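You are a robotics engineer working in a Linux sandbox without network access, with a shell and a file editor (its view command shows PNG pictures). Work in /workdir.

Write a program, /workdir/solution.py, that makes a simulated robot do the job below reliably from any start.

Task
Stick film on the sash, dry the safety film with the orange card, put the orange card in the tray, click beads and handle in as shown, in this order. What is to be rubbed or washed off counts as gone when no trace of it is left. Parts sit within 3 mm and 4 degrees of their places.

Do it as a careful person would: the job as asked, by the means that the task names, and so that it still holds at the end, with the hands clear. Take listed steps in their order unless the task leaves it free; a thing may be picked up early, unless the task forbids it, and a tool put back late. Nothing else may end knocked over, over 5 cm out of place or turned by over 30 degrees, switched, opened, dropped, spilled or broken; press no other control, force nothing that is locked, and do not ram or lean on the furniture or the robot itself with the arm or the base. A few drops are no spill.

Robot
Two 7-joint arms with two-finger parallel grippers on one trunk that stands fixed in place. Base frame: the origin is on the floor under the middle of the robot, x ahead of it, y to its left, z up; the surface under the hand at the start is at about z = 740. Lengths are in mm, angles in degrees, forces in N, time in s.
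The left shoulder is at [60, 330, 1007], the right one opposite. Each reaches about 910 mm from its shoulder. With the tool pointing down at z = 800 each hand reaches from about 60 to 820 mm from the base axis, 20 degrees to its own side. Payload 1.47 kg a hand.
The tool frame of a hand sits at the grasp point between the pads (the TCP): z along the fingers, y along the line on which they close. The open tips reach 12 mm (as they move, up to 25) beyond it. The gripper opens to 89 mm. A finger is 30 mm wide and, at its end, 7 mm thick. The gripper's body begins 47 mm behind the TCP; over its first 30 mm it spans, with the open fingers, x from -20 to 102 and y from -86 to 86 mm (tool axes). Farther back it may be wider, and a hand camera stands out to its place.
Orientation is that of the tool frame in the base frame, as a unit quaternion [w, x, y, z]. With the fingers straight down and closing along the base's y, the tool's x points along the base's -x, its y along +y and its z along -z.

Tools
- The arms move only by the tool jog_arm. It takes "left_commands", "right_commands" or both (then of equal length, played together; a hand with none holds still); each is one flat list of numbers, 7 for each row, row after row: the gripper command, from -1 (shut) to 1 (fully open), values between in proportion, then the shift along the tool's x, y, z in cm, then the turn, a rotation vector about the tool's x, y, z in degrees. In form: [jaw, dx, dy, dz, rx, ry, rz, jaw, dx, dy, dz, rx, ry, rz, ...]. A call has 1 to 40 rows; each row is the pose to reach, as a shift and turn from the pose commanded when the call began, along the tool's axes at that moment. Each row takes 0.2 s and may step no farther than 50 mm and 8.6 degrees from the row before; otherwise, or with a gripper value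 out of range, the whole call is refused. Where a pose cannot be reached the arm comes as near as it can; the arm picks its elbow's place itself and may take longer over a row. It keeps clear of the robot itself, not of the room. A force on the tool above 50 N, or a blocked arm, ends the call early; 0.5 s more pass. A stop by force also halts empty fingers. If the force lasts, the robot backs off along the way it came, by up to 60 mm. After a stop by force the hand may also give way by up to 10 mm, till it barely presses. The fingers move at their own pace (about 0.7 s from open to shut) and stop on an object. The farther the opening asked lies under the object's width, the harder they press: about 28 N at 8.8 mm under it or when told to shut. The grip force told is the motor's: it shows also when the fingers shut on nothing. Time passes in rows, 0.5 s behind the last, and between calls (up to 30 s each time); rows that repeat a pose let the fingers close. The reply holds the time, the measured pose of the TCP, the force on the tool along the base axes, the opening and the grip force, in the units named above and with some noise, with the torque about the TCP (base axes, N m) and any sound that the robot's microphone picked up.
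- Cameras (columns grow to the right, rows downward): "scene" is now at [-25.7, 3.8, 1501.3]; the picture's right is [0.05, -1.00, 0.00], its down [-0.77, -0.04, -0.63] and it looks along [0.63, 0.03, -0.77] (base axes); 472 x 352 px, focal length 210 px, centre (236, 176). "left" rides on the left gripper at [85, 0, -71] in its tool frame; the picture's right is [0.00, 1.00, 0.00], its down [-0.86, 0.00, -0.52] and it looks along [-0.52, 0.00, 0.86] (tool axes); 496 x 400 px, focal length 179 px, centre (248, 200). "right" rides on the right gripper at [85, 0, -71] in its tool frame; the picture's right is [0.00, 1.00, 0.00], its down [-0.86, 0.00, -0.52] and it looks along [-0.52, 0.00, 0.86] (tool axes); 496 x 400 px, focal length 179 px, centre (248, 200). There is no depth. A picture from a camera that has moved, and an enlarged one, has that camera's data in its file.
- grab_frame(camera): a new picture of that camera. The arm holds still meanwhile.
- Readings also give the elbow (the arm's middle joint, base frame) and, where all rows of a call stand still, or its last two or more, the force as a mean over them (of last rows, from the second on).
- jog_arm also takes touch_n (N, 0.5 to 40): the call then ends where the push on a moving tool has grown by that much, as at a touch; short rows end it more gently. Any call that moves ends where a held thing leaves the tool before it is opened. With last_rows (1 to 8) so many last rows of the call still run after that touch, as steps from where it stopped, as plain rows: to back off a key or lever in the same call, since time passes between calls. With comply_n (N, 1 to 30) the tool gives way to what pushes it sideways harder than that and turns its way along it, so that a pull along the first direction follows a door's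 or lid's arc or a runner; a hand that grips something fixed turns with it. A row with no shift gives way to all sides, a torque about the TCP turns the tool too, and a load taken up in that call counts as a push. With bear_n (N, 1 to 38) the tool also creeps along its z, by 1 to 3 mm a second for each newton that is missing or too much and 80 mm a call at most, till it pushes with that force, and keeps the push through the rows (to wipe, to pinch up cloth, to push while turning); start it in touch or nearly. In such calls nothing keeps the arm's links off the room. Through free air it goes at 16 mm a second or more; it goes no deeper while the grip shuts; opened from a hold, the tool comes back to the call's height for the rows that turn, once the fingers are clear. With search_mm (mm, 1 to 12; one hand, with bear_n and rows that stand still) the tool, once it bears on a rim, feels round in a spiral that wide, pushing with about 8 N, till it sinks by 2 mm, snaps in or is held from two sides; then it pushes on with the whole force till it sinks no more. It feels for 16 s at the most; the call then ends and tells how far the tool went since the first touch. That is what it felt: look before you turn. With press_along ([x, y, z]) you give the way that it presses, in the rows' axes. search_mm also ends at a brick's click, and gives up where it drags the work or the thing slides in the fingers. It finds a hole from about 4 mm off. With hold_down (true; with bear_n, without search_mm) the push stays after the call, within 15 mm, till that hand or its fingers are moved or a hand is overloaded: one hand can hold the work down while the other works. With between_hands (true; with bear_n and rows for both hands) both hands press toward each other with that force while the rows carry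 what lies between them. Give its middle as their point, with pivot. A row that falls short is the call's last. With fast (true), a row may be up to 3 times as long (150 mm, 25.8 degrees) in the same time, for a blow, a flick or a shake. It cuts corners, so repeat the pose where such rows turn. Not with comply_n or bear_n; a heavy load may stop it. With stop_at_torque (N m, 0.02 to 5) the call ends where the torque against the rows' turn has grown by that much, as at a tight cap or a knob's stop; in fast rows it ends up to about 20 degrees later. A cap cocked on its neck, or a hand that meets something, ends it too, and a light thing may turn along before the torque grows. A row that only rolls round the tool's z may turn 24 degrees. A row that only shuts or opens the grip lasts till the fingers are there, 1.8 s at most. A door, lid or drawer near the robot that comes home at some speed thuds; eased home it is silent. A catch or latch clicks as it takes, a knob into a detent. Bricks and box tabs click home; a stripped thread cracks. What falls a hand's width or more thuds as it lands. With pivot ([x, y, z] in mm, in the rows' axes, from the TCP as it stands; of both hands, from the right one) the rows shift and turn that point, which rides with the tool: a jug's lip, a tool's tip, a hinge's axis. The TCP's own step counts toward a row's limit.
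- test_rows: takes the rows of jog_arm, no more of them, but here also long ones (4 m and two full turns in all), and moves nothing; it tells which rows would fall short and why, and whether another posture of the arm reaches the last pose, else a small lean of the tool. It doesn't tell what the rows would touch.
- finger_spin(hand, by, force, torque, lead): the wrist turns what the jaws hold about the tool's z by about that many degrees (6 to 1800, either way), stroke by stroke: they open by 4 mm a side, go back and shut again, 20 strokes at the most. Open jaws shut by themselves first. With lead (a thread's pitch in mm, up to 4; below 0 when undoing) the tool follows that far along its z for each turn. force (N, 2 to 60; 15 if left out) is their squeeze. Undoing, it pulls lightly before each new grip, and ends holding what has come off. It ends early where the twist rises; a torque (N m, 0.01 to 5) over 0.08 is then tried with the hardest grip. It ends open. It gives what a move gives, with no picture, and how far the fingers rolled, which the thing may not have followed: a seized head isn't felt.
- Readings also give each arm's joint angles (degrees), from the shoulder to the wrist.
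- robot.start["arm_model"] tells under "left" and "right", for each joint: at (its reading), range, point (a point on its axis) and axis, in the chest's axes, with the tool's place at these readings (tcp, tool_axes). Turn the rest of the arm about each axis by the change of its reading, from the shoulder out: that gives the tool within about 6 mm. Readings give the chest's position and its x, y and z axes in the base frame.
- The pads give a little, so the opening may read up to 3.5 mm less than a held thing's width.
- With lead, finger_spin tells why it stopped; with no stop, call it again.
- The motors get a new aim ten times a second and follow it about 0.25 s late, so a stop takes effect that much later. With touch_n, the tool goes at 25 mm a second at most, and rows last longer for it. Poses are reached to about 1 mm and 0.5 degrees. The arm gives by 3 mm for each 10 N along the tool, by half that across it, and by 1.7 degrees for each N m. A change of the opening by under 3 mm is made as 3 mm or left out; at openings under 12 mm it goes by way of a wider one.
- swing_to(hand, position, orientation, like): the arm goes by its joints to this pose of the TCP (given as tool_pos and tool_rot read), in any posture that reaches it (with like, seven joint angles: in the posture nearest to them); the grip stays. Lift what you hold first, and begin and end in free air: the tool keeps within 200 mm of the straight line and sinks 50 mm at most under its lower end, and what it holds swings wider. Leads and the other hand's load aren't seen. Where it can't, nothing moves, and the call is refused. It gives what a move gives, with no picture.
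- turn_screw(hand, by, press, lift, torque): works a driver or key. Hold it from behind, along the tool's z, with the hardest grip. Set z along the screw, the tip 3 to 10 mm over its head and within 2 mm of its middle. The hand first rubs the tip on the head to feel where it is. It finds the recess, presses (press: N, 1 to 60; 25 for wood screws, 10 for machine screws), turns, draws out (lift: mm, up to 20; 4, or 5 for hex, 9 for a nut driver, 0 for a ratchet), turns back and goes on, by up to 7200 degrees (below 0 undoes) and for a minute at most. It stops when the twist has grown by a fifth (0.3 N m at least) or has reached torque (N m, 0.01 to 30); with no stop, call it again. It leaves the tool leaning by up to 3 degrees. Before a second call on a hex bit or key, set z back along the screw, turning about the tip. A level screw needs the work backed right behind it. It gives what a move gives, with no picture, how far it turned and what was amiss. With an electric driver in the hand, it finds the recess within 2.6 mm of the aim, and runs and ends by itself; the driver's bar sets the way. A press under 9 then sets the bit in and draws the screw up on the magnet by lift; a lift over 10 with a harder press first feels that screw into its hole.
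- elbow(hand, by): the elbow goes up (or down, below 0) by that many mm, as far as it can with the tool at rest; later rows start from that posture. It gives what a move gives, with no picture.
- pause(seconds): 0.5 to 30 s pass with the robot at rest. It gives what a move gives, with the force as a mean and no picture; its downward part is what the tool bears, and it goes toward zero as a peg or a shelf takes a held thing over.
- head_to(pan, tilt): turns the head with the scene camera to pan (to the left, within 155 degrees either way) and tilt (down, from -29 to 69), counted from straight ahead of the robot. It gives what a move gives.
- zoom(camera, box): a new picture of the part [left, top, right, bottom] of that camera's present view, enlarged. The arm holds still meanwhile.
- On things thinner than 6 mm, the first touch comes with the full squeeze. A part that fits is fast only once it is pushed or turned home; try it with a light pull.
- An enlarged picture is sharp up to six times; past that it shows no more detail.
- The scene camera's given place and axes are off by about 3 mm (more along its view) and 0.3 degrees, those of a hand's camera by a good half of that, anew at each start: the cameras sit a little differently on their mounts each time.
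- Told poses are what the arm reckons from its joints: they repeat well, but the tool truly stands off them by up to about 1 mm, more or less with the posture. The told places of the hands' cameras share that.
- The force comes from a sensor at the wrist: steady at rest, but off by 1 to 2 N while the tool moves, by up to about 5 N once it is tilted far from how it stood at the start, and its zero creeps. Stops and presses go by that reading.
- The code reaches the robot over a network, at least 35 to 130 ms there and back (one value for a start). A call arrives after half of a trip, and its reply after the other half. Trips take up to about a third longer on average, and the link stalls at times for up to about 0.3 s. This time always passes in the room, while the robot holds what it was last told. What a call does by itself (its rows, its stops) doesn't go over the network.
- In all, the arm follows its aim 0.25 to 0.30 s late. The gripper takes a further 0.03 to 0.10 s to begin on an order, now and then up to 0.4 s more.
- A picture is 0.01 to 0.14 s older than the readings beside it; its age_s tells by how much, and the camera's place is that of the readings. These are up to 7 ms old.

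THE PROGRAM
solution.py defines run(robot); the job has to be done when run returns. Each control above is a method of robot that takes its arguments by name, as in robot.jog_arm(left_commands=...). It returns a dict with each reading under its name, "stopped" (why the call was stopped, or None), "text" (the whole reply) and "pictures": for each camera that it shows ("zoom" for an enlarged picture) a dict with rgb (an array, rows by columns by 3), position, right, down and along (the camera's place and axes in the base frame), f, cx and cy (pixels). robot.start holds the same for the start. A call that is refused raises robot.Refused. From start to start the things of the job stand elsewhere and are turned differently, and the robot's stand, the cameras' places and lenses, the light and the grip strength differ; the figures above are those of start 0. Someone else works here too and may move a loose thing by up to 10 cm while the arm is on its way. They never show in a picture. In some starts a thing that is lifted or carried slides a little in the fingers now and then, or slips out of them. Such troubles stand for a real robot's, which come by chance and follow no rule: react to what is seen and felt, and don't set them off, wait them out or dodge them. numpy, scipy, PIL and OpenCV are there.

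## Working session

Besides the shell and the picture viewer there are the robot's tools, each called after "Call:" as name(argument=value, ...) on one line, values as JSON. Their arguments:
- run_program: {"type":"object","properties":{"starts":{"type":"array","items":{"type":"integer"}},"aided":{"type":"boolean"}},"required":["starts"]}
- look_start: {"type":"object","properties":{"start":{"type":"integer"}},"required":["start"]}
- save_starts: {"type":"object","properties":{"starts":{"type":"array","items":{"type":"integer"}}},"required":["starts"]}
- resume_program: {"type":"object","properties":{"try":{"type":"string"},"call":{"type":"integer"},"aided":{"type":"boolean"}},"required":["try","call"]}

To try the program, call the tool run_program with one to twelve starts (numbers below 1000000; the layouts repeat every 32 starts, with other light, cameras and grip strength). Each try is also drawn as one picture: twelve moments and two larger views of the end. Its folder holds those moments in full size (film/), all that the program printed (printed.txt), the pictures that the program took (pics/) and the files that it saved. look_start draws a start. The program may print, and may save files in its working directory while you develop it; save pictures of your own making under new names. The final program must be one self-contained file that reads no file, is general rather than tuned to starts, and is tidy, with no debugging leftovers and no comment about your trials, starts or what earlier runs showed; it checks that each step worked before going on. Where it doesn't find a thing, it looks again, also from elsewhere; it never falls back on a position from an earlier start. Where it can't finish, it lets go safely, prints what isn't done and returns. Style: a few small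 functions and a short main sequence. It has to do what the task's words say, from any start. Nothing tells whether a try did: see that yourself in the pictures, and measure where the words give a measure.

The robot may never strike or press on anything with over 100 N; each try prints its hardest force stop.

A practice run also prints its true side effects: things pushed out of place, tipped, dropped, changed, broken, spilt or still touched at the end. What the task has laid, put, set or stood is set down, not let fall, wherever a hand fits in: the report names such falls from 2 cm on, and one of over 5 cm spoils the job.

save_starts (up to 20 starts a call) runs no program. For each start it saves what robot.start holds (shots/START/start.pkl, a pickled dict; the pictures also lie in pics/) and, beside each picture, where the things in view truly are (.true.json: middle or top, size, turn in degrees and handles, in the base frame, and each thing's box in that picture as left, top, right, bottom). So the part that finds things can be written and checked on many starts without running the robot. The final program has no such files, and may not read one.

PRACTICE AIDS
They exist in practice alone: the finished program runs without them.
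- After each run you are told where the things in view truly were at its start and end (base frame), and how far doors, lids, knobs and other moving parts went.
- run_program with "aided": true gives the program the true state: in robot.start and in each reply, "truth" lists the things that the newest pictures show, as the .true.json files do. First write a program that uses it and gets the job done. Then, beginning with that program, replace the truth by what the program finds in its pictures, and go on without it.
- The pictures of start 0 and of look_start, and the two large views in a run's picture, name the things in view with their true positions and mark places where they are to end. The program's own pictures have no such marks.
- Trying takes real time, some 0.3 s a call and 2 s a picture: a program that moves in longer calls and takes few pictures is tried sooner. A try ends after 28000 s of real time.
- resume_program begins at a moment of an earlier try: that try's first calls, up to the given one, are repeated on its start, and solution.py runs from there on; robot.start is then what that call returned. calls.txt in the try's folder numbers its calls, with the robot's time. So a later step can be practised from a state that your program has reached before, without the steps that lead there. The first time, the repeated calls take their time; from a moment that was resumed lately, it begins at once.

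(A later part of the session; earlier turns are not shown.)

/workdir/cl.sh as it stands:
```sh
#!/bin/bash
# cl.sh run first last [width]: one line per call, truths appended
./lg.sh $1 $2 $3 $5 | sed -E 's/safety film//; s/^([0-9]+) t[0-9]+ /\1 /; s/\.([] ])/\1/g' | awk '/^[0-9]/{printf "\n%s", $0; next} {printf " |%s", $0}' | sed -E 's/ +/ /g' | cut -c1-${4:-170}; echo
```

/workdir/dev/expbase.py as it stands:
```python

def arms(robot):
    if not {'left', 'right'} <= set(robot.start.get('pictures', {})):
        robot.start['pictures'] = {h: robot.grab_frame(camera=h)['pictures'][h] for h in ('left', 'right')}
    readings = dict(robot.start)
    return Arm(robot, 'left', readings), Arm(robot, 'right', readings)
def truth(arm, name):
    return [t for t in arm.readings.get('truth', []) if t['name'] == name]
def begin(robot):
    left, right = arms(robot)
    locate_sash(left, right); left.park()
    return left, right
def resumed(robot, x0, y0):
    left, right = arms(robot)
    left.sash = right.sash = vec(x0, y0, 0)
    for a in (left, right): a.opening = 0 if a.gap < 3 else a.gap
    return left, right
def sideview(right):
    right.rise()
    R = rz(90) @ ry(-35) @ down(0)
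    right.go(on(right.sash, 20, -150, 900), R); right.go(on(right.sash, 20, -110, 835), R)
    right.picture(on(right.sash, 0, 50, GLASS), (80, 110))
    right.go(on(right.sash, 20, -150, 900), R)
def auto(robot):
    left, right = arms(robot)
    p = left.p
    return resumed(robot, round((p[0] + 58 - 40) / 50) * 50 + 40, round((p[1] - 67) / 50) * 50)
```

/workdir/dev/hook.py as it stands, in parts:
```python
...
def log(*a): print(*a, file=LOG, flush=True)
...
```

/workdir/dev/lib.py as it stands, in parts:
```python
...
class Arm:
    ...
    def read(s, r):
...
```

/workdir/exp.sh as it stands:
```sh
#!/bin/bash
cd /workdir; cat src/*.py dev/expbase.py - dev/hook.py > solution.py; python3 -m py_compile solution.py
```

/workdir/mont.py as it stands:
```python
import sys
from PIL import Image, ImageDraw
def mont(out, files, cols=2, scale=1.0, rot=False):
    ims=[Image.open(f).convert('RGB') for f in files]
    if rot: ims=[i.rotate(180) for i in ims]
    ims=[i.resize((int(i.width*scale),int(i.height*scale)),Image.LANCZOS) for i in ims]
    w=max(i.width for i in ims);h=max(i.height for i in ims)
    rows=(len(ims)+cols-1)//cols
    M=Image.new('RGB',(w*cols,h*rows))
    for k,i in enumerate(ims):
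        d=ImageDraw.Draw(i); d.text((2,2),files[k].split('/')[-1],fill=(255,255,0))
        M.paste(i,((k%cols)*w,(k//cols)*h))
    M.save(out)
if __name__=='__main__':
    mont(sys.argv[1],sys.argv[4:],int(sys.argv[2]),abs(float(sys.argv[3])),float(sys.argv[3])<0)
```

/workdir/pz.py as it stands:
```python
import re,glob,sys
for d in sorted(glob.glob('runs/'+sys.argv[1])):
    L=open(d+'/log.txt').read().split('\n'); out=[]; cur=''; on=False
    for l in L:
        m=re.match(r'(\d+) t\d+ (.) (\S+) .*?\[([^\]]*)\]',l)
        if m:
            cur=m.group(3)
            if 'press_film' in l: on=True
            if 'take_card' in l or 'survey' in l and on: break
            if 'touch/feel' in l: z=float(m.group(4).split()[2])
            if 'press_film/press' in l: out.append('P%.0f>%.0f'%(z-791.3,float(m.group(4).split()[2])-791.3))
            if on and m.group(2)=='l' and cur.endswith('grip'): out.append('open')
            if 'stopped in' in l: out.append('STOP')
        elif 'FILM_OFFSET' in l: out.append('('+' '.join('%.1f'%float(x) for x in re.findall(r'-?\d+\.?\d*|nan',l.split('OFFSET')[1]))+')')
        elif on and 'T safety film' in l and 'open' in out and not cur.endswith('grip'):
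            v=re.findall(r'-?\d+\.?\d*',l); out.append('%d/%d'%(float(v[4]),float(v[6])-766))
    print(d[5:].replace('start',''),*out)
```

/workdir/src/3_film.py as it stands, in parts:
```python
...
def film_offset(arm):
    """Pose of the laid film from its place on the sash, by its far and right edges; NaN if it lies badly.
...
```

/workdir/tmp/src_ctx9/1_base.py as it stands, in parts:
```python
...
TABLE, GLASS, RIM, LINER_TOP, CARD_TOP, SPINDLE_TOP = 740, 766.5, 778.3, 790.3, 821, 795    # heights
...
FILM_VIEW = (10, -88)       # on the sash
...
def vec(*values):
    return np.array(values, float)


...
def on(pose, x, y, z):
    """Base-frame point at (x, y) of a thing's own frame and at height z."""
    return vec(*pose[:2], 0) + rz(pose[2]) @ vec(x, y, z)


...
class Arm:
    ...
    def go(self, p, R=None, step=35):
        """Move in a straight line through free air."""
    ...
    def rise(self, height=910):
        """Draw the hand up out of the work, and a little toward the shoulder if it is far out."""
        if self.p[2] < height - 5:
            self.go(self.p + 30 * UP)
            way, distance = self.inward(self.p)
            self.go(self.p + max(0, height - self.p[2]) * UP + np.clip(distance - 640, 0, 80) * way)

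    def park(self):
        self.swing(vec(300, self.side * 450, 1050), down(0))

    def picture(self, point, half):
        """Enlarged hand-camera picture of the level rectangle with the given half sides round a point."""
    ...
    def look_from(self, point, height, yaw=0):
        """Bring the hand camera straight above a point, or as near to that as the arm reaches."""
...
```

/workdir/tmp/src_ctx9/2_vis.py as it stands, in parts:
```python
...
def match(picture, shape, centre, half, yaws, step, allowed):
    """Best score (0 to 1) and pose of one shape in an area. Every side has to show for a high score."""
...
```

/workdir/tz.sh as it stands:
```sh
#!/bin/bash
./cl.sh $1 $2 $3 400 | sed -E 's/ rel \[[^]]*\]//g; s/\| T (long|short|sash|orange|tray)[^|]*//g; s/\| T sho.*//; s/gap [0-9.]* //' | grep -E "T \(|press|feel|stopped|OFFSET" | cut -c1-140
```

Call:
run_program(starts=[57,217,54,150,183,181,152,144,145,146,147,148], aided=true)

```text
start 57: the program ran to its end; ended at 690 s after 441 calls; force stops 0; side effects: none; picture: runs/110_start57/film.png
truly, at the start (base frame, mm): safety film middle [744.0, 260.0, 790.0], turned -90.0 degrees; orange card middle [563.0, 185.0, 785.0], turned -90.0 degrees; tray top [583.0, 326.0, 744.0], turned -100.0 degrees; long bead middle [751.0, -385.0, 745.0], turned 86.0 degrees; short bead middle [649.0, -311.0, 745.0], turned -124.0 degrees; long bead middle [708.0, -230.0, 745.0], turned -178.0 degrees; short bead middle [633.0, -522.0, 745.0], turned -126.0 degrees; sash handle middle [527.0, -277.0, 749.0], turned -46.0 degrees; drip tray middle [583.0, 326.0, 751.0], turned -100.0 degrees
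truly, at the end (base frame, mm): safety film middle [690.0, -52.0, 767.0], turned -90.0 degrees; orange card middle [579.0, 303.0, 747.0], turned 170.0 degrees; tray top [583.0, 326.0, 744.0], turned -100.0 degrees; long bead middle [754.0, -50.0, 777.0], turned -90.0 degrees; short bead middle [689.0, 44.0, 777.0], turned -90.0 degrees; long bead middle [625.0, -50.0, 777.0], turned 90.0 degrees; short bead middle [690.0, -144.0, 777.0], turned -90.0 degrees; sash handle middle [601.0, -48.0, 794.0], turned -90.0 degrees; drip tray middle [583.0, 326.0, 751.0], turned -100.0 degrees
Done.

start 217: the program ran to its end; ended at 643 s after 421 calls; force stops 0; side effects: none; picture: runs/110_start217/film.png
truly, at the start (base frame, mm): safety film middle [744.0, 260.0, 790.0], turned -90.0 degrees; orange card middle [563.0, 185.0, 785.0], turned -90.0 degrees; tray top [583.0, 326.0, 744.0], turned -100.0 degrees; long bead middle [751.0, -385.0, 745.0], turned 86.0 degrees; short bead middle [649.0, -311.0, 745.0], turned -124.0 degrees; long bead middle [708.0, -230.0, 745.0], turned -178.0 degrees; short bead middle [633.0, -522.0, 745.0], turned -126.0 degrees; sash handle middle [527.0, -277.0, 749.0], turned -46.0 degrees; drip tray middle [583.0, 326.0, 751.0], turned -100.0 degrees
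truly, at the end (base frame, mm): safety film middle [689.0, -51.0, 767.0], turned -90.0 degrees; orange card middle [575.0, 304.0, 747.0], turned 170.0 degrees; tray top [583.0, 326.0, 744.0], turned -100.0 degrees; long bead middle [754.0, -49.0, 777.0], turned -90.0 degrees; short bead middle [690.0, 45.0, 777.0], turned -89.0 degrees; long bead middle [626.0, -50.0, 777.0], turned 90.0 degrees; short bead middle [690.0, -144.0, 777.0], turned -90.0 degrees; sash handle middle [602.0, -48.0, 794.0], turned -91.0 degrees; drip tray middle [583.0, 326.0, 751.0], turned -100.0 degrees
Done.

start 54: the program ran to its end; ended at 660 s after 428 calls; force stops 0; side effects: none; picture: runs/110_start54/film.png
truly, at the start (base frame, mm): safety film middle [694.0, 260.0, 790.0], turned -90.0 degrees; orange card middle [513.0, 185.0, 785.0], turned -90.0 degrees; tray top [506.0, 379.0, 744.0], turned -91.0 degrees; long bead middle [602.0, -464.0, 745.0], turned 16.0 degrees; short bead middle [459.0, -77.0, 745.0], turned -22.0 degrees; long bead middle [856.0, -391.0, 745.0], turned -179.0 degrees; short bead middle [548.0, -312.0, 745.0], turned -116.0 degrees; sash handle middle [667.0, -299.0, 749.0], turned -122.0 degrees; drip tray middle [506.0, 379.0, 751.0], turned -91.0 degrees
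truly, at the end (base frame, mm): safety film middle [640.0, -52.0, 767.0], turned -90.0 degrees; orange card middle [506.0, 356.0, 747.0], turned 179.0 degrees; tray top [506.0, 379.0, 744.0], turned -91.0 degrees; long bead middle [705.0, -50.0, 777.0], turned -90.0 degrees; short bead middle [640.0, 44.0, 777.0], turned -90.0 degrees; long bead middle [576.0, -50.0, 777.0], turned 90.0 degrees; short bead middle [640.0, -144.0, 777.0], turned -90.0 degrees; sash handle middle [552.0, -48.0, 794.0], turned -90.0 degrees; drip tray middle [506.0, 379.0, 751.0], turned -91.0 degrees
At 616 s: the handle is not between the fingers.
Done.

start 150: the program ran to its end; ended at 668 s after 446 calls; force stops 0; side effects: none; picture: runs/110_start150/film.png
truly, at the start (base frame, mm): safety film middle [694.0, 260.0, 790.0], turned -90.0 degrees; orange card middle [513.0, 185.0, 785.0], turned -90.0 degrees; tray top [506.0, 379.0, 744.0], turned -91.0 degrees; long bead middle [602.0, -464.0, 745.0], turned 16.0 degrees; short bead middle [459.0, -77.0, 745.0], turned -22.0 degrees; long bead middle [856.0, -391.0, 745.0], turned -179.0 degrees; short bead middle [548.0, -312.0, 745.0], turned -116.0 degrees; sash handle middle [667.0, -299.0, 749.0], turned -122.0 degrees; small sash middle [640.0, -50.0, 773.0], turned -90.0 degrees; drip tray middle [506.0, 379.0, 751.0], turned -91.0 degrees
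truly, at the end (base frame, mm): safety film middle [640.0, -50.0, 767.0], turned -90.0 degrees; orange card middle [507.0, 356.0, 747.0], turned 179.0 degrees; tray top [506.0, 379.0, 744.0], turned -91.0 degrees; long bead middle [705.0, -50.0, 777.0], turned -90.0 degrees; short bead middle [640.0, -144.0, 777.0], turned -90.0 degrees; long bead middle [576.0, -50.0, 777.0], turned 90.0 degrees; short bead middle [640.0, 45.0, 777.0], turned -90.0 degrees; sash handle middle [552.0, -47.0, 794.0], turned -89.0 degrees; drip tray middle [506.0, 379.0, 751.0], turned -91.0 degrees
At 254 s: stopped in row 1 (right hand): the held thing left the tool; the commanded pose is now the measured one.
At 282 s: stopped in row 2 (right hand): the held thing left the tool; the commanded pose is now the measured one.
Done.

start 183: the program ran to its end; ended at 829 s after 512 calls; force stops 0; side effects: none; picture: runs/110_start183/film.png
truly, at the start (base frame, mm): safety film middle [694.0, 360.0, 790.0], turned -90.0 degrees; orange card middle [513.0, 285.0, 785.0], turned -90.0 degrees; tray top [535.0, 438.0, 744.0], turned -85.0 degrees; long bead middle [771.0, -274.0, 745.0], turned -96.0 degrees; short bead middle [463.0, 31.0, 745.0], turned 1.0 degrees; long bead middle [813.0, -59.0, 745.0], turned -106.0 degrees; short bead middle [554.0, -165.0, 745.0], turned -65.0 degrees; sash handle middle [644.0, -267.0, 749.0], turned 118.0 degrees; small sash middle [640.0, 50.0, 773.0], turned -90.0 degrees; drip tray middle [535.0, 438.0, 751.0], turned -85.0 degrees
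truly, at the end (base frame, mm): safety film middle [640.0, 49.0, 767.0], turned -91.0 degrees; orange card middle [534.0, 414.0, 747.0], turned -175.0 degrees; tray top [535.0, 438.0, 744.0], turned -85.0 degrees; long bead middle [705.0, 50.0, 777.0], turned 90.0 degrees; short bead middle [641.0, -44.0, 777.0], turned -90.0 degrees; long bead middle [576.0, 50.0, 777.0], turned 90.0 degrees; short bead middle [640.0, 144.0, 777.0], turned -90.0 degrees; sash handle middle [552.0, 52.0, 794.0], turned -89.0 degrees; drip tray middle [535.0, 438.0, 751.0], turned -85.0 degrees
At 690 s: stopped (right hand): the held thing left the tool; the commanded pose is now the measured one.
Done.

start 181: the program ran to its end; ended at 737 s after 499 calls; force stops 0; side effects: none; picture: runs/110_start181/film.png
truly, at the start (base frame, mm): safety film middle [644.0, 360.0, 790.0], turned -90.0 degrees; orange card middle [463.0, 285.0, 785.0], turned -90.0 degrees; tray top [491.0, 481.0, 744.0], turned -85.0 degrees; long bead middle [536.0, -128.0, 745.0], turned 179.0 degrees; short bead middle [671.0, -312.0, 745.0], turned 41.0 degrees; long bead middle [773.0, -298.0, 745.0], turned 104.0 degrees; short bead middle [765.0, -53.0, 745.0], turned 163.0 degrees; sash handle middle [552.0, -258.0, 749.0], turned 118.0 degrees; small sash middle [590.0, 50.0, 773.0], turned -90.0 degrees
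truly, at the end (base frame, mm): safety film middle [590.0, 50.0, 767.0], turned -91.0 degrees; orange card middle [493.0, 457.0, 747.0], turned -174.0 degrees; tray top [491.0, 481.0, 744.0], turned -84.0 degrees; long bead middle [654.0, 51.0, 777.0], turned 90.0 degrees; short bead middle [590.0, 145.0, 777.0], turned 90.0 degrees; long bead middle [526.0, 51.0, 777.0], turned 90.0 degrees; short bead middle [590.0, -43.0, 777.0], turned -90.0 degrees; sash handle middle [502.0, 53.0, 794.0], turned -90.0 degrees; drip tray middle [491.0, 481.0, 751.0], turned -84.0 degrees
Done.

start 152: the program ran to its end; ended at 612 s after 400 calls; force stops 0; side effects: none; picture: runs/110_start152/film.png
truly, at the start (base frame, mm): safety film middle [594.0, 260.0, 790.0], turned -90.0 degrees; orange card middle [413.0, 185.0, 785.0], turned -90.0 degrees; tray top [460.0, 341.0, 744.0], turned -82.0 degrees; long bead middle [522.0, -464.0, 745.0], turned 128.0 degrees; short bead middle [484.0, -287.0, 745.0], turned 88.0 degrees; long bead middle [711.0, -348.0, 745.0], turned -15.0 degrees; short bead middle [527.0, -334.0, 750.0], turned -95.0 degrees; sash handle middle [382.0, -262.0, 749.0], turned 104.0 degrees; small sash middle [540.0, -50.0, 773.0], turned -90.0 degrees; drip tray middle [460.0, 341.0, 751.0], turned -82.0 degrees
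truly, at the end (base frame, mm): safety film middle [539.0, -51.0, 767.0], turned -90.0 degrees; orange card middle [461.0, 318.0, 747.0], turned -172.0 degrees; tray top [460.0, 341.0, 744.0], turned -82.0 degrees; long bead middle [604.0, -50.0, 777.0], turned 90.0 degrees; short bead middle [540.0, 44.0, 777.0], turned 90.0 degrees; long bead middle [475.0, -50.0, 777.0], turned 90.0 degrees; short bead middle [540.0, -145.0, 777.0], turned -90.0 degrees; sash handle middle [451.0, -48.0, 794.0], turned -90.0 degrees; drip tray middle [460.0, 341.0, 751.0], turned -82.0 degrees
Done.

start 144: the program ran to its end; ended at 796 s after 517 calls; force stops 0; side effects: none; picture: runs/110_start144/film.png
truly, at the start (base frame, mm): safety film middle [694.0, 210.0, 790.0], turned -90.0 degrees; orange card middle [513.0, 135.0, 785.0], turned -90.0 degrees; tray top [515.0, 275.0, 744.0], turned -87.0 degrees; long bead middle [795.0, -298.0, 750.0], turned -99.0 degrees; short bead middle [487.0, -213.0, 745.0], turned -10.0 degrees; long bead middle [737.0, -389.0, 745.0], turned 95.0 degrees; short bead middle [586.0, -429.0, 745.0], turned -12.0 degrees; sash handle middle [463.0, -43.0, 749.0], turned -51.0 degrees; small sash middle [640.0, -100.0, 773.0], turned -90.0 degrees
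truly, at the end (base frame, mm): safety film middle [640.0, -101.0, 767.0], turned -90.0 degrees; orange card middle [513.0, 251.0, 747.0], turned -177.0 degrees; tray top [515.0, 275.0, 744.0], turned -87.0 degrees; long bead middle [705.0, -99.0, 777.0], turned 90.0 degrees; short bead middle [641.0, -194.0, 777.0], turned -90.0 degrees; long bead middle [576.0, -99.0, 777.0], turned -90.0 degrees; short bead middle [640.0, -5.0, 777.0], turned -90.0 degrees; sash handle middle [553.0, -97.0, 794.0], turned -91.0 degrees; drip tray middle [515.0, 275.0, 751.0], turned -87.0 degrees
Done.

start 145: the program ran to its end; ended at 640 s after 416 calls; force stops 0; side effects: none; picture: runs/110_start145/film.png
truly, at the start (base frame, mm): safety film middle [694.0, 210.0, 790.0], turned -90.0 degrees; orange card middle [513.0, 135.0, 785.0], turned -90.0 degrees; tray top [557.0, 285.0, 744.0], turned -102.0 degrees; long bead middle [726.0, -482.0, 745.0], turned -80.0 degrees; short bead middle [835.0, -431.0, 745.0], turned 3.0 degrees; long bead middle [586.0, -559.0, 745.0], turned -34.0 degrees; short bead middle [466.0, -148.0, 745.0], turned -147.0 degrees; sash handle middle [522.0, -396.0, 749.0], turned -74.0 degrees; drip tray middle [557.0, 285.0, 751.0], turned -102.0 degrees
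truly, at the end (base frame, mm): safety film middle [639.0, -100.0, 767.0], turned -90.0 degrees; orange card middle [552.0, 262.0, 747.0], turned 168.0 degrees; tray top [557.0, 285.0, 744.0], turned -102.0 degrees; long bead middle [576.0, -100.0, 777.0], turned -90.0 degrees; short bead middle [640.0, -194.0, 777.0], turned 90.0 degrees; long bead middle [704.0, -100.0, 777.0], turned -90.0 degrees; short bead middle [640.0, -6.0, 777.0], turned -90.0 degrees; sash handle middle [552.0, -98.0, 794.0], turned -91.0 degrees; drip tray middle [557.0, 285.0, 751.0], turned -102.0 degrees
Done.

start 146: the program ran to its end; ended at 634 s after 397 calls; force stops 0; side effects: none; picture: runs/110_start146/film.png
truly, at the start (base frame, mm): safety film middle [644.0, 310.0, 790.0], turned -90.0 degrees; orange card middle [463.0, 235.0, 785.0], turned -90.0 degrees; tray top [486.0, 418.0, 744.0], turned -82.0 degrees; long bead middle [733.0, -377.0, 745.0], turned 70.0 degrees; short bead middle [522.0, -260.0, 745.0], turned -100.0 degrees; long bead middle [529.0, -458.0, 745.0], turned 101.0 degrees; short bead middle [606.0, -364.0, 745.0], turned 24.0 degrees; sash handle middle [421.0, -128.0, 749.0], turned -109.0 degrees; drip tray middle [486.0, 418.0, 751.0], turned -82.0 degrees; small sash middle [590.0, 0.0, 773.0], turned -90.0 degrees
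truly, at the end (base frame, mm): safety film middle [590.0, 0.0, 767.0], turned -90.0 degrees; orange card middle [489.0, 395.0, 747.0], turned -172.0 degrees; tray top [486.0, 418.0, 744.0], turned -82.0 degrees; long bead middle [654.0, 0.0, 777.0], turned -90.0 degrees; short bead middle [590.0, 94.0, 777.0], turned -90.0 degrees; long bead middle [526.0, 0.0, 777.0], turned -90.0 degrees; short bead middle [590.0, -94.0, 777.0], turned 90.0 degrees; sash handle middle [501.0, 2.0, 794.0], turned -90.0 degrees; drip tray middle [486.0, 418.0, 751.0], turned -82.0 degrees
Done.

start 147: the program ran to its end; ended at 1312 s after 949 calls; force stops 0; side effects: none; picture: runs/110_start147/film.png
truly, at the start (base frame, mm): safety film middle [644.0, 260.0, 790.0], turned -90.0 degrees; orange card middle [463.0, 185.0, 785.0], turned -90.0 degrees; tray top [468.0, 368.0, 744.0], turned -80.0 degrees; long bead middle [603.0, -401.0, 745.0], turned 70.0 degrees; short bead middle [868.0, -298.0, 745.0], turned 80.0 degrees; long bead middle [804.0, -381.0, 745.0], turned 169.0 degrees; short bead middle [441.0, -265.0, 745.0], turned -37.0 degrees; sash handle middle [479.0, -385.0, 749.0], turned 66.0 degrees; drip tray middle [468.0, 368.0, 751.0], turned -80.0 degrees; small sash middle [590.0, -50.0, 773.0], turned -90.0 degrees
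truly, at the end (base frame, mm): safety film middle [591.0, -50.0, 767.0], turned -91.0 degrees; orange card middle [470.0, 344.0, 747.0], turned -169.0 degrees; tray top [468.0, 368.0, 744.0], turned -80.0 degrees; long bead middle [654.0, -50.0, 777.0], turned -90.0 degrees; short bead middle [590.0, -144.0, 777.0], turned -90.0 degrees; long bead middle [526.0, -50.0, 777.0], turned 90.0 degrees; short bead middle [590.0, 44.0, 777.0], turned -90.0 degrees; sash handle middle [501.0, -48.0, 794.0], turned -90.0 degrees; drip tray middle [468.0, 368.0, 751.0], turned -80.0 degrees
At 727 s: the bead is not to be seen.
At 826 s: the bead is not to be seen.
At 930 s: the bead is not to be seen.
At 1092 s: the bead is not to be seen.
Done.

start 148: the program ran to its end; ended at 606 s after 405 calls; force stops 0; side effects: none; picture: runs/110_start148/film.png
truly, at the start (base frame, mm): safety film middle [644.0, 260.0, 790.0], turned -90.0 degrees; orange card middle [463.0, 185.0, 785.0], turned -90.0 degrees; tray top [495.0, 362.0, 744.0], turned -109.0 degrees; long bead middle [767.0, -206.0, 745.0], turned -87.0 degrees; short bead middle [438.0, -277.0, 745.0], turned -60.0 degrees; long bead middle [536.0, -474.0, 745.0], turned -33.0 degrees; short bead middle [535.0, -277.0, 745.0], turned -3.0 degrees; sash handle middle [658.0, -300.0, 749.0], turned 33.0 degrees; small sash middle [590.0, -50.0, 773.0], turned -90.0 degrees
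truly, at the end (base frame, mm): safety film middle [592.0, -52.0, 767.0], turned -90.0 degrees; orange card middle [486.0, 340.0, 747.0], turned 161.0 degrees; tray top [495.0, 362.0, 744.0], turned -109.0 degrees; long bead middle [526.0, -50.0, 777.0], turned 90.0 degrees; short bead middle [590.0, -144.0, 777.0], turned -90.0 degrees; long bead middle [654.0, -50.0, 777.0], turned -90.0 degrees; short bead middle [590.0, 44.0, 777.0], turned -90.0 degrees; sash handle middle [502.0, -48.0, 794.0], turned -90.0 degrees; drip tray middle [495.0, 362.0, 751.0], turned -109.0 degrees
Done.
```

```bash
cd /workdir; python3 pz.py '110*'
```

```text
110_144 (0.1 -0.4 -0.0) P4>-0 P-0>-0 P-0>-0 open 0/2 P0>-0 P-0>-0 P-0>-0 P0>0 (0.3 -0.4 0.1)
110_145 (-0.6 -0.2 -0.1) P-0>-0 P-0>-0 P0>-0 open 0/1 P-0>-0 P-0>-0 P0>0 P0>-0 (-0.5 -0.2 0.1)
110_146 (-0.0 -0.2 0.2) P9>-0 P-0>-0 P-0>-0 open 0/2 P-0>-0 P0>0 P-0>-1 P-0>-0 (0.5 -0.1 -0.1)
110_147 (1.2 0.2 1.4) (1.2 0.2 1.3) (1.2 0.2 1.3) (1.2 0.1 1.2) (1.2 0.2 1.2) (1.7 -0.9 0.8) (1.8 -1.0 0.9) (1.8 -1.0 1.0) (-1.9 -0.6 -1.1) (-1.8 -0.6 -1.2) (-1.8 -0.6 -1.2) (-1.8 -0.5 -1.1) (-1.6 -0.4 -0.8) (-1.3 -0.3 -0.6) (-0.6 -0.5 -0.1) P13>8 (-1.2 -0.9 -1.1) (-1.3 -0.9 -1.2) (-1.4 -0.9 -1.2) (-1.4 -0.9 -1.2) (-1.4 -0.9 -1.2) (-1.4 -0.8 -1.2) (-1.3 -0.9 -1.2) (-1.3 -0.8 -1.2) (0.3 0.1 -0.6) P16>9 (-0.8 -0.9 0.6) (1.6 -0.6 0.4) P1>-0 P-0>-0 P0>-0 open 0/1 P-0>-0 P0>-0 P-0>-0 P0>-0 (1.2 -0.3 -0.7)
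110_148 (2.3 -0.6 0.1) P-0>-0 P-1>-1 P-0>-1 open 0/1 P-1>-1 P-0>-1 P-1>-1 0/1 P-0>-0 (2.2 -0.9 0.0)
110_150 (-0.0 -0.7 -0.0) P-0>-0 P-0>-0 P0>-0 open 5/5 P0>0 0/1 P1>1 P-0>-0 P0>-0 (0.2 -0.6 0.1)
110_152 (-0.1 -0.5 -0.3) P1>0 P1>1 P0>0 open 4/5 4/4 4/5 P1>0 P1>1 0/1 P1>0 P0>0 (-0.1 -0.4 -0.1)
110_181 (0.4 -0.6 -0.2) P4>2 P-0>-1 P-0>-1 open 0/2 0/1 P0>0 P1>0 P-0>-1 P-1>-1 (0.9 -0.2 -0.7)
110_183 (-1.6 -0.4 -0.6) (-1.6 -0.4 -0.6) (-1.5 -0.4 -0.7) (-1.6 -0.4 -0.7) (-1.4 -0.4 -0.7) (-1.4 -0.4 -0.7) (-1.5 -0.4 -0.7) (-1.5 -0.4 -0.7) (-0.2 -0.5 -0.3) P10>1 P1>1 P-0>-0 open 5/5 0/1 P2>2 P3>2 P0>-0 P-0>-0 (0.0 -0.7 -0.5)
110_217 (-0.2 -0.3 -0.7) P6>2 P2>1 P1>0 open 0/2 0/1 P2>2 P3>2 P0>0 P-0>-0 (-0.3 -0.4 -0.0)
110_54 (0.1 -1.0 -0.2) P5>0 P0>0 P0>-0 open 3/3 P0>0 P1>1 P-0>-0 0/1 P0>0 (0.1 -1.3 -0.1)
110_57 (0.7 -1.6 -0.2) P5>2 P1>1 P1>0 open 5/5 P2>2 5/5 P3>3 0/1 P1>0 P0>0 (0.9 -1.0 -0.0)
```

```bash
cd /workdir && cp solution.py tmp/solution_110dev.py; for r in 110_start57 110_start54; do ./tz.sh $r 63 94 | cut -c1-120; done; grep -n "FAILED" runs/110_start147/log.txt
```

```text
63 l stick_film/grip [630.6 17.1 801.7] F [0 0 0] | T (691, -51, 782) -90 6 (766, 797)
64 l stick_film/go [592.3 17 833.5] F [0 0 0] | T (691, -52, 769) -90 5 (766, 771)
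73 r touch/feel {'t': 3} [732.8 -17.6 793.7] F [0 0 1] TOUCH
74 r press_film/press {'b': 7} [732.9 -17.5 793.4] F [-3 -1 7] | T (691, -51, 769) -90 5 (766, 771)
79 r touch/feel {'t': 3} [732.4 19.8 794.3] F [0 0 1] TOUCH
80 r press_film/press {'b': 7} [732.6 19.9 794] F [-3 -1 7] 
85 r touch/feel {'t': 3} [645.7 22.1 791.9] F [0 0 0] TOUCH | T (691, -51, 767) -90 0 (766, 767)
86 r press_film/press {'b': 7} [646.4 22.6 791.3] F [-3 -1 7] 
91 r touch/feel {'t': 3} [645.3 -123.1 791.4] F [0 0 1] TOUCH
92 r press_film/press {'b': 7} [645.7 -123 791.3] F [-4 0 7] 
63 l stick_film/grip [582.9 18 802.1] F [-1 0 0] | T (640, -51, 783) -90 9 (766, 799)
64 l stick_film/go [545.5 18.8 833.2] F [0 0 0] | T (640, -52, 768) -90 3 (766, 769)
73 r touch/feel {'t': 3} [686.9 -15.1 791.6] F [0 0 1] TOUCH
74 r press_film/press {'b': 7} [687 -15.1 791.4] F [-3 -1 8] 
79 r touch/feel {'t': 3} [684.8 22.5 792.4] F [0 0 1] TOUCH
80 r press_film/press {'b': 7} [685 22.7 792.2] F [-3 -2 7] 
85 r touch/feel {'t': 3} [594.8 22.8 791.2] F [0 0 1] TOUCH
86 r press_film/press {'b': 7} [595.1 23 791.1] F [-3 -2 7] 
91 r touch/feel {'t': 3} [595.6 -123.3 791.4] F [0 0 1] TOUCH | T (640, -52, 767) -90 0 (766, 767)
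92 r press_film/press {'b': 7} [595.7 -123.3 791.3] F [-3 -1 6] 
920:      FAILED the bead is not to be seen
1064:      FAILED the bead is not to be seen
1208:      FAILED the bead is not to be seen
1416:      FAILED the bead is not to be seen
```

```bash
cd /workdir && ./exp.sh <<'EOF'
def run(robot):
    left, right = auto(robot)
    left.sash = right.sash = vec(round((right.p[0] - 47 - 40) / 50) * 50 + 40, round((right.p[1] + 73) / 50) * 50, 0)
    left.rise(940)
    left.go(left.p + (0, max(0, right.sash[1] + 250 - left.p[1]), 0))
    left.park()
    right.look_from(on(right.sash, *FILM_VIEW, GLASS), 250)
    film_offset(right)
    right.look_from(on(right.sash, 60, -130, GLASS), 150)
    right.picture(on(right.sash, 0, 0, GLASS), (80, 110))
EOF
```

```text
(no output)
```

Call:
resume_program(try="110_start57", call=64, aided=true)

```text
start 57: the program ran to its end; ended at 127 s after 15 calls; force stops 0; side effects: none; picture: runs/111_start57/film.png
truly, at the start (base frame, mm): safety film middle [744.0, 260.0, 790.0], turned -90.0 degrees; orange card middle [563.0, 185.0, 785.0], turned -90.0 degrees; tray top [583.0, 326.0, 744.0], turned -100.0 degrees; long bead middle [751.0, -385.0, 745.0], turned 86.0 degrees; short bead middle [649.0, -311.0, 745.0], turned -124.0 degrees; long bead middle [708.0, -230.0, 745.0], turned -178.0 degrees; short bead middle [633.0, -522.0, 745.0], turned -126.0 degrees; sash handle middle [527.0, -277.0, 749.0], turned -46.0 degrees; drip tray middle [583.0, 326.0, 751.0], turned -100.0 degrees
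truly, at the end (base frame, mm): safety film middle [691.0, -52.0, 769.0], turned -90.0 degrees; orange card middle [563.0, 185.0, 785.0], turned -90.0 degrees; tray top [583.0, 326.0, 744.0], turned -100.0 degrees; long bead middle [751.0, -385.0, 745.0], turned 86.0 degrees; short bead middle [649.0, -311.0, 745.0], turned -124.0 degrees; long bead middle [708.0, -230.0, 745.0], turned -178.0 degrees; short bead middle [633.0, -522.0, 745.0], turned -126.0 degrees; sash handle middle [527.0, -277.0, 749.0], turned -46.0 degrees; small sash middle [690.0, -50.0, 773.0], turned -90.0 degrees; sash leaflet middle [1000.0, -107.0, 873.0], turned -87.0 degrees; drip tray middle [583.0, 326.0, 751.0], turned -100.0 degrees
```

Call:
resume_program(try="110_start152", call=64, aided=true)

```text
start 152: the program ran to its end; ended at 123 s after 15 calls; force stops 0; side effects: none; picture: runs/112_start152/film.png
truly, at the start (base frame, mm): safety film middle [594.0, 260.0, 790.0], turned -90.0 degrees; orange card middle [413.0, 185.0, 785.0], turned -90.0 degrees; tray top [460.0, 341.0, 744.0], turned -82.0 degrees; long bead middle [522.0, -464.0, 745.0], turned 128.0 degrees; short bead middle [484.0, -287.0, 745.0], turned 88.0 degrees; long bead middle [711.0, -348.0, 745.0], turned -15.0 degrees; short bead middle [527.0, -334.0, 750.0], turned -95.0 degrees; sash handle middle [382.0, -262.0, 749.0], turned 104.0 degrees; small sash middle [540.0, -50.0, 773.0], turned -90.0 degrees; drip tray middle [460.0, 341.0, 751.0], turned -82.0 degrees
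truly, at the end (base frame, mm): safety film middle [540.0, -50.0, 769.0], turned -90.0 degrees; orange card middle [413.0, 185.0, 785.0], turned -90.0 degrees; tray top [460.0, 341.0, 744.0], turned -82.0 degrees; long bead middle [522.0, -464.0, 745.0], turned 128.0 degrees; short bead middle [484.0, -287.0, 745.0], turned 88.0 degrees; long bead middle [711.0, -348.0, 745.0], turned -15.0 degrees; short bead middle [527.0, -334.0, 750.0], turned -95.0 degrees; sash handle middle [382.0, -262.0, 749.0], turned 104.0 degrees; small sash middle [540.0, -50.0, 773.0], turned -90.0 degrees; sash leaflet middle [849.0, -54.0, 873.0], turned -88.0 degrees; drip tray middle [460.0, 341.0, 751.0], turned -82.0 degrees
```

```bash
cd /workdir && for r in $(ls runs | tail -2); do ./tz.sh $r 0 30 | cut -c1-120; done; python3 mont.py tmp/m.png 2 1.2 $(ls runs/111*/pics/*zoom.png | tail -2) $(ls runs/112*/pics/*zoom.png | tail -2)
```

```text
1 l rise/go [592.4 17.1 863.4] F [0 0 0] | T (691, -52, 769) -90 5 (766, 771) 
10 r film_offset/picture [631.7 -138 929.4] F [0 0 0] | refine [689.01 -52.03 0.05] 1 0.99 | refine [690.17 -53.5 0.04] 
1 l rise/go [443.7 20 895.5] F [0 0 -1] | T (540, -50, 768) -90 4 (766, 771) 
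3 l go [444.2 199.8 941.1] F [0 0 -1] | T (540, -50, 769) -90 4 (766, 771)
10 r film_offset/picture [481.6 -138.2 929.4] F [0 0 0] | refine [540.59 -50.96 -0.25] 1 1.0 | refine [540.3 -51.23 -0.3
```

View /workdir/tmp/m.png

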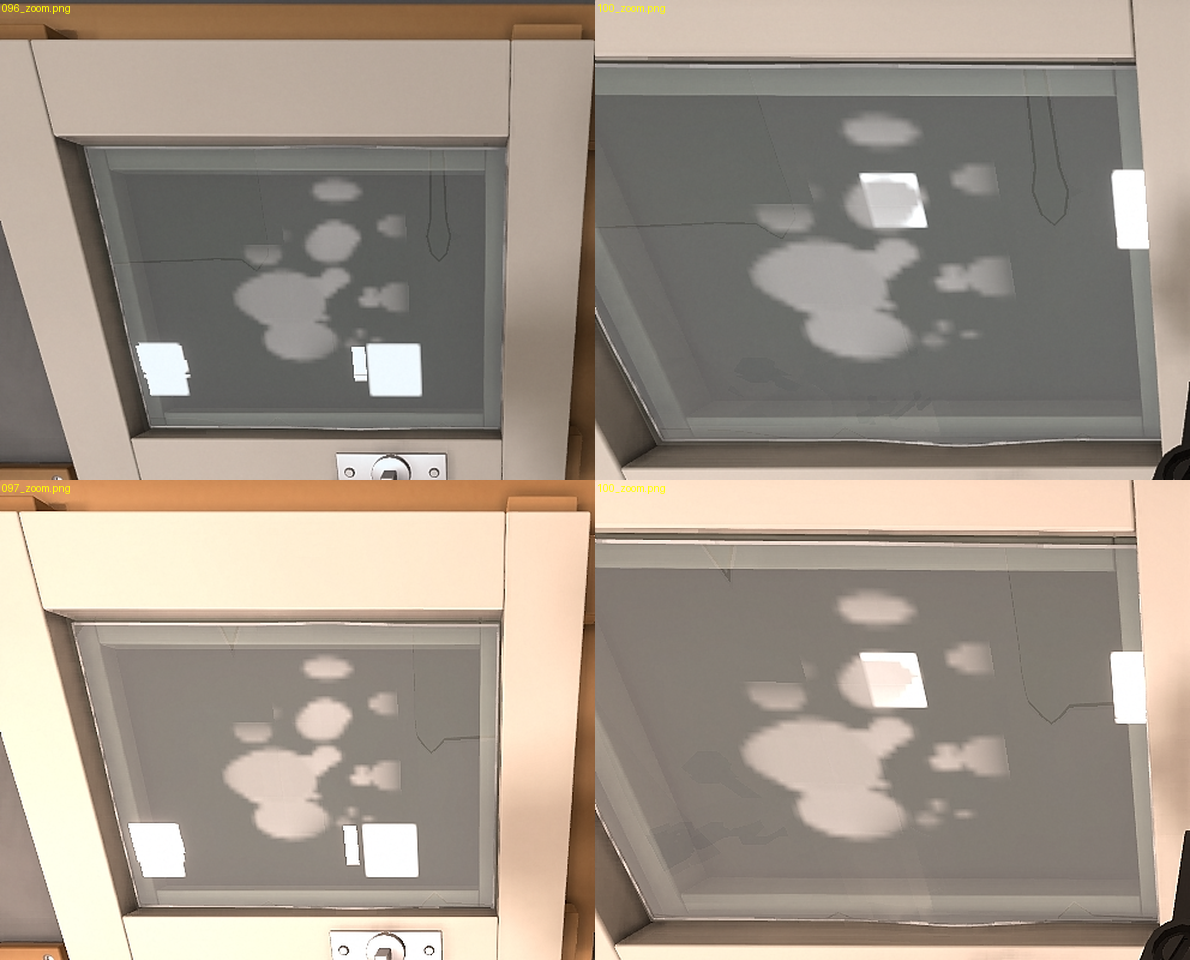

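```bash
cd /workdir && grep -n -E "T (short|long)" runs/110_start147/log.txt | cut -c1-110 | awk 'NR<12 || /short/' | head -60; sed -n 790,925p runs/110_start147/log.txt | grep -E "match|FAILED|survey/look_down/picture|hover" | cut -c1-90 | head -60
```

```text
5:      T long bead (603.0, -401.0, 745.0) 70.0 90 (740.0, 751.0) rel [302. -51. 305.]
6:      T short bead (868.0, -298.0, 745.0) 80.0 90 (740.0, 751.0) rel [ 566. -155.  306.]
7:      T long bead (804.0, -381.0, 745.0) 169.0 90 (740.0, 751.0) rel [503. -72. 306.]
8:      T short bead (441.0, -265.0, 745.0) -37.0 90 (740.0, 751.0) rel [ 139. -186.  305.]
516:      T long bead (603.0, -401.0, 746.0) 70.0 89 (740.0, 751.0) rel [ 1. -0. 20.]
518:      T long bead (603.0, -401.0, 775.0) 70.0 89 (770.0, 781.0) rel [ 1.  0. 21.]
520:      T long bead (602.0, -401.0, 889.0) 69.0 90 (883.0, 894.0) rel [ 0.  0. 20.]
522:      T long bead (470.0, -321.0, 930.0) -90.0 90 (924.0, 936.0) rel [ 1. -0. 20.]
524:      T long bead (470.0, -320.0, 930.0) -90.0 90 (924.0, 935.0) rel [ 0. -0. 20.]
526:      T long bead (470.0, -320.0, 929.0) -90.0 90 (924.0, 935.0) rel [168. 770. 120.]
531:      T long bead (469.0, -320.0, 929.0) -90.0 90 (923.0, 935.0) rel [ 1. -1. 98.]
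710:      T short bead (440.0, -264.0, 746.0) -9.0 90 (740.0, 751.0) rel [ 1. -0. 19.]
712:      T short bead (440.0, -264.0, 775.0) 95.0 90 (769.0, 781.0) rel [ 1.  0. 21.]
714:      T short bead (440.0, -264.0, 887.0) 81.0 90 (881.0, 893.0) rel [ 1. -0. 24.]
716:      T short bead (469.0, -322.0, 927.0) -82.0 90 (921.0, 933.0) rel [ 1.  0. 23.]
718:      T short bead (471.0, -321.0, 926.0) -85.0 90 (920.0, 932.0) rel [ 2. -0. 23.]
720:      T short bead (470.0, -321.0, 926.0) -84.0 90 (920.0, 932.0) rel [170. 770. 129.]
725:      T short bead (470.0, -321.0, 926.0) -69.0 90 (920.0, 932.0) rel [ 4. -0. 58.]
727:      T short bead (469.0, -320.0, 926.0) -67.0 90 (920.0, 932.0) rel [ 0.  1. 24.]
731:      T short bead (469.0, -321.0, 926.0) -135.0 90 (920.0, 931.0) rel [ 3. -1. 58.]
733:      T short bead (473.0, -320.0, 929.0) -180.0 1 (919.0, 940.0) rel [ 3. -1. 58.]
737:      T short bead (470.0, -322.0, 926.0) -121.0 90 (920.0, 932.0) rel [ 5. -1. 58.]
739:      T short bead (466.0, -320.0, 929.0) -1.0 179 (918.0, 939.0) rel [ 4.  0. 58.]
741:      T short bead (466.0, -320.0, 929.0) -1.0 180 (919.0, 940.0) rel [-0.  3. 56.]
744:      T short bead (469.0, -321.0, 926.0) -90.0 90 (919.0, 932.0) rel [ 3. -0. 58.]
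746:      T short bead (473.0, -321.0, 929.0) -180.0 0 (919.0, 940.0) rel [ 3. -1. 58.]
748:      T short bead (473.0, -320.0, 930.0) -180.0 0 (919.0, 940.0) rel [ 1. -3. 20.]
751:      T short bead (471.0, -321.0, 930.0) 180.0 0 (920.0, 940.0) rel [ 0. -0. 20.]
753:      T short bead (470.0, -320.0, 930.0) -180.0 0 (920.0, 940.0) rel [-1. -1. 57.]
756:      T short bead (470.0, -320.0, 930.0) -180.0 0 (919.0, 940.0) rel [170. 770. 122.]
758:      T short bead (589.0, -50.0, 877.0) -65.0 0 (867.0, 887.0) rel [-0.  0. 20.]
760:      T short bead (589.0, -51.0, 806.0) -65.0 0 (796.0, 817.0) rel [-0.  1. 21.]
762:      T short bead (589.0, -50.0, 777.0) -65.0 0 (767.0, 787.0) rel [-0. -0. 20.]
768:      T short bead (591.0, 31.0, 780.0) -90.0 0 (770.0, 790.0) rel [ 1.  0. 19.]
770:      T short bead (591.0, 32.0, 777.0) -90.0 0 (767.0, 787.0) rel [ 1. -1. 22.]
773:      T short bead (591.0, 31.0, 777.0) -90.0 5 (767.0, 788.0) rel [ 2. -1. 29.]
775:      T short bead (590.0, 44.0, 777.0) -90.0 4 (767.0, 788.0) rel [ 1. -0. 29.]
777:      T short bead (590.0, 44.0, 777.0) -90.0 2 (767.0, 788.0) rel [ 1. -0. 29.]
779:      T short bead (590.0, 45.0, 777.0) -90.0 0 (767.0, 787.0) rel [ 1.  2. 29.]
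1486:      T short bead (868.0, -298.0, 745.0) 3.0 90 (740.0, 751.0) rel [ 4. -3. 35.]
1488:      T short bead (866.0, -318.0, 745.0) -104.0 90 (740.0, 751.0) rel [ 3. -2. 36.]
1490:      T short bead (865.0, -318.0, 745.0) 80.0 90 (740.0, 751.0) rel [15. -4. 63.]
1547:      T short bead (865.0, -320.0, 746.0) -94.0 90 (740.0, 751.0) rel [-1.  0. 28.]
1549:      T short bead (865.0, -319.0, 775.0) -90.0 90 (769.0, 780.0) rel [-1.  0. 28.]
1551:      T short bead (785.0, -321.0, 884.0) -99.0 90 (879.0, 890.0) rel [-1.  0. 28.]
1553:      T short bead (470.0, -319.0, 929.0) 20.0 93 (922.0, 936.0) rel [-1. -0. 29.]
1555:      T short bead (470.0, -318.0, 930.0) 21.0 93 (923.0, 937.0) rel [-1. -0. 29.]
1557:      T short bead (470.0, -318.0, 930.0) 20.0 93 (923.0, 937.0) rel [172. 768. 119.]
1559:      T short bead (471.0, -318.0, 930.0) 20.0 93 (923.0, 937.0) rel [ 30.   0. 145.]
1563:      T short bead (471.0, -318.0, 930.0) 21.0 93 (923.0, 937.0) rel [ 0.  0. 55.]
1567:      T short bead (470.0, -318.0, 930.0) 22.0 93 (923.0, 937.0) rel [-2.  1. 55.]
1569:      T short bead (470.0, -317.0, 930.0) 15.0 92 (923.0, 936.0) rel [ 0. -0. 55.]
1571:      T short bead (469.0, -319.0, 930.0) 179.0 3 (919.0, 941.0) rel [-1. -0. 55.]
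1573:      T short bead (469.0, -318.0, 930.0) 179.0 3 (919.0, 941.0) rel [-2.  2. 55.]
1576:      T short bead (470.0, -318.0, 929.0) 20.0 93 (923.0, 936.0) rel [ 0. -0. 55.]
1578:      T short bead (471.0, -317.0, 929.0) 1.0 178 (918.0, 940.0) rel [-1.  1. 54.]
1582:      T short bead (469.0, -318.0, 930.0) 26.0 92 (923.0, 937.0) rel [-0. -0. 55.]
1584:      T short bead (469.0, -318.0, 930.0) 179.0 2 (919.0, 941.0) rel [-1. -1. 55.]
1586:      T short bead (469.0, -318.0, 930.0) 179.0 2 (919.0, 940.0) rel [-2. -0. 20.]
1589:      T short bead (470.0, -317.0, 930.0) 180.0 2 (919.0, 940.0) rel [-3.  0. 20.]
443 t642 r fit_bead/pick/survey/look_down/picture  [ 629.4 -319.8 1072.5] F [0 0 0] gap 19
      match 0.55 [ 864.4 -298.2  170. ] 750
      match 0.54 [ 844.4 -532.2   82. ] 759
446 t645 r fit_bead/pick/survey/look_down/picture  [ 390.6 -179.4 1072.4] F [0 0 0] gap 19
      match 0.28 [350.7   4.2  90. ] 750
      match 0.29 [ 378.7 -417.8  178. ] 759
449 t650 r fit_bead/pick/survey/look_down/picture  [ 419.2 -491.2 1072.3] F [0 0 0] gap 19
      match 0.25 [ 404.2 -367.8  144. ] 750
      match 0.30 [ 456.2 -427.8   58. ] 759
452 t653 r fit_bead/pick/survey/look_down/picture  [ 620.1 -490.4 1073. ] F [0 0 0] gap 19
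      match 0.60 [ 848.2 -526.2   82. ] 750
      match 0.63 [ 846.2 -524.2   82. ] 759
455 t657 r fit_bead/pick/survey/look_down/picture  [ 620.5 -129.  1072.6] F [0 0 0] gap 19
      match 0.38 [848.7 -88.2   6. ] 750
      match 0.53 [844.7 -96.2   6. ] 759
458 t662 r fit_bead/pick/survey/look_down/picture  [ 480.  -350.4 1072.7] F [0 0 0] gap 19
      match 0.25 [ 416.4 -397.9  162. ] 750
      match 0.42 [ 578.4 -205.9  176. ] 759
      match 0.49 [ 486.4 -385.9   66. ] 759
461 t665 r fit_bead/pick/survey/look_down/picture  [ 629.7 -320.7 1072.8] F [0 0 0] gap 19
      match 0.56 [ 862.4 -300.2  170. ] 750
      match 0.53 [ 844.4 -532.2   82. ] 759
      match 0.47 [ 494.4 -380.2   68. ] 759
464 t668 r fit_bead/pick/survey/look_down/picture  [ 390.8 -179.7 1072.7] F [0 0 0] gap 19
      match 0.36 [ 348.7 -255.8   92. ] 750
      match 0.29 [ 460.7 -413.8   62. ] 759
      match 0.42 [ 466.7 -375.8   66. ] 759
467 t672 r fit_bead/pick/survey/look_down/picture  [ 419.9 -489.7 1073.6] F [0 0 0] gap 19
      match 0.29 [ 368.2 -355.8   42. ] 750
      match 0.31 [ 588.2 -211.8  178. ] 759
      match 0.53 [ 486.2 -393.8   64. ] 759
470 t677 r fit_bead/pick/survey/look_down/picture  [ 620.8 -489.9 1072.5] F [0 0 0] gap 19
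      match 0.60 [ 848.2 -526.2   82. ] 750
      match 0.68 [ 846.2 -524.2   82. ] 759
      match 0.64 [ 490.2 -396.2   66. ] 759
471 t679 r fit_bead/pick/hover/grip  [ 620.7 -489.8 1072.4] F [0 0 0] gap 60.5 q [ -1  12 
472 t682 r fit_bead/pick/hover/swing  [ 781.2 -507.8  894.2] F [0 0 0] gap 60.5 q [-21  42
473 t683 r pick/hover/go  [ 807.6 -514.9  836.1] F [0 0 0] gap 60.5 q [-20  53   9  69 -12
474 t683 r fit_bead/pick/hover/picture  [ 807.6 -514.9  836.1] F [0 0 0] gap 60.5 q [-20  
      match 0.47 [ 848.2 -534.2   82. ] 750
      match 0.37 [ 849.2 -536.2   78. ] 759
      match 0.49 [ 834.2 -509.2   79. ] 759
479 t688 r fit_bead/pick/survey/look_down/picture  [ 480.1 -349.9 1073.4] F [0 0 0] gap 60
      match 0.26 [ 364.4 -521.9  178. ] 750
      match 0.39 [ 576.4 -205.9  176. ] 759
482 t692 r fit_bead/pick/survey/look_down/picture  [ 629.3 -319.9 1072.7] F [-1  0  0] gap
      match 0.41 [ 474.4 -388.2   66. ] 750
      match 0.44 [ 478.4 -392.2   62. ] 759
485 t696 r fit_bead/pick/survey/look_down/picture  [ 389.9 -179.9 1073.2] F [0 0 0] gap 60
      match 0.32 [ 348.7 -255.8   90. ] 750
      match 0.31 [354.7  -1.8  92. ] 759
488 t700 r fit_bead/pick/survey/look_down/picture  [ 419.4 -491.4 1073.5] F [0 0 0] gap 60
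      match 0.26 [ 424.2 -387.8    0. ] 750
      match 0.31 [ 580.2 -211.8  178. ] 759
491 t703 r fit_bead/pick/survey/look_down/picture  [ 619.6 -490.  1072.9] F [0 0 0] gap 60
      match 0.34 [ 866.2 -298.2  170. ] 750
      match 0.32 [ 490.2 -364.2   64. ] 759
494 t706 r fit_bead/pick/survey/look_down/picture  [ 620.1 -130.1 1072.8] F [0 0 0] gap 60
      match 0.37 [848.7  -4.2  74. ] 750
      match 0.54 [848.7 -96.2   6. ] 759
```

```bash
cd /workdir && cat pics.py; python3 - <<'EOF'
import re,glob
L=open('runs/110_start147/log.txt').read().split('\n')
Z=[l for l in L if re.match(r'\d+ t\d+ . \S*picture ',l)]
F=sorted(glob.glob('runs/110_start147/pics/*zoom.png'),key=lambda f:int(f.split('/')[-1].split('_')[0]))
print(len(Z),len(F))
sel=[f for z,f in zip(Z,F) if z.split()[0] in('443','482','452','455')]
print(sel)
from mont import mont
mont('tmp/m.png',sel,2,1.1)
EOF
sed -n 1400,1490p runs/110_start147/log.txt | grep -E -B1 "match 0.[6-9]" | cut -c1-100
```

```text
# pics.py run regex first count -> file names of the zoom pictures whose log line matches
import re,glob,sys
d='runs/'+sys.argv[1]; zs=sorted(glob.glob(d+'/pics/*_zoom.png')); k=-1; fs=[]; L=open(d+'/log.txt').read().split('\n')
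for i,l in enumerate(L):
    m=re.match(r'(\d+) t\d+ (.) (\S*picture) ',l)
    if m:
        k+=1
        if re.search(sys.argv[2],l) and int(m.group(1))>=int(sys.argv[3]): fs.append(zs[k])
print(*fs[:int(sys.argv[4])])
189 189
['runs/110_start147/pics/491_zoom.png', 'runs/110_start147/pics/501_zoom.png', 'runs/110_start147/pics/504_zoom.png', 'runs/110_start147/pics/532_zoom.png']
      match 0.34 [ 864.2 -592.2   60. ] 759
      match 0.60 [ 492.2 -390.2   66. ] 759
--
821 t1119 r fit_bead/pick/survey/look_down/picture  [ 619.2 -490.6 1073.5] F [0 0 0] gap 68.0 q [ -2
      match 0.61 [ 848.2 -526.2   82. ] 750
      match 0.64 [ 846.2 -524.2   80. ] 759
--
830 t1130 r fit_bead/pick/survey/look_down/picture  [ 630.2 -319.8 1073.1] F [0 0 0] gap 68.0 q [10 
      match 0.74 [ 864.4 -300.2  170. ] 750
--
834 t1136 r fit_bead/pick/hover/picture  [ 826.7 -301.5  831.1] F [-1  1  1] gap 59.9 q [ -12   56  
      match 0.87 [ 865.4 -300.2  171. ] 750
```

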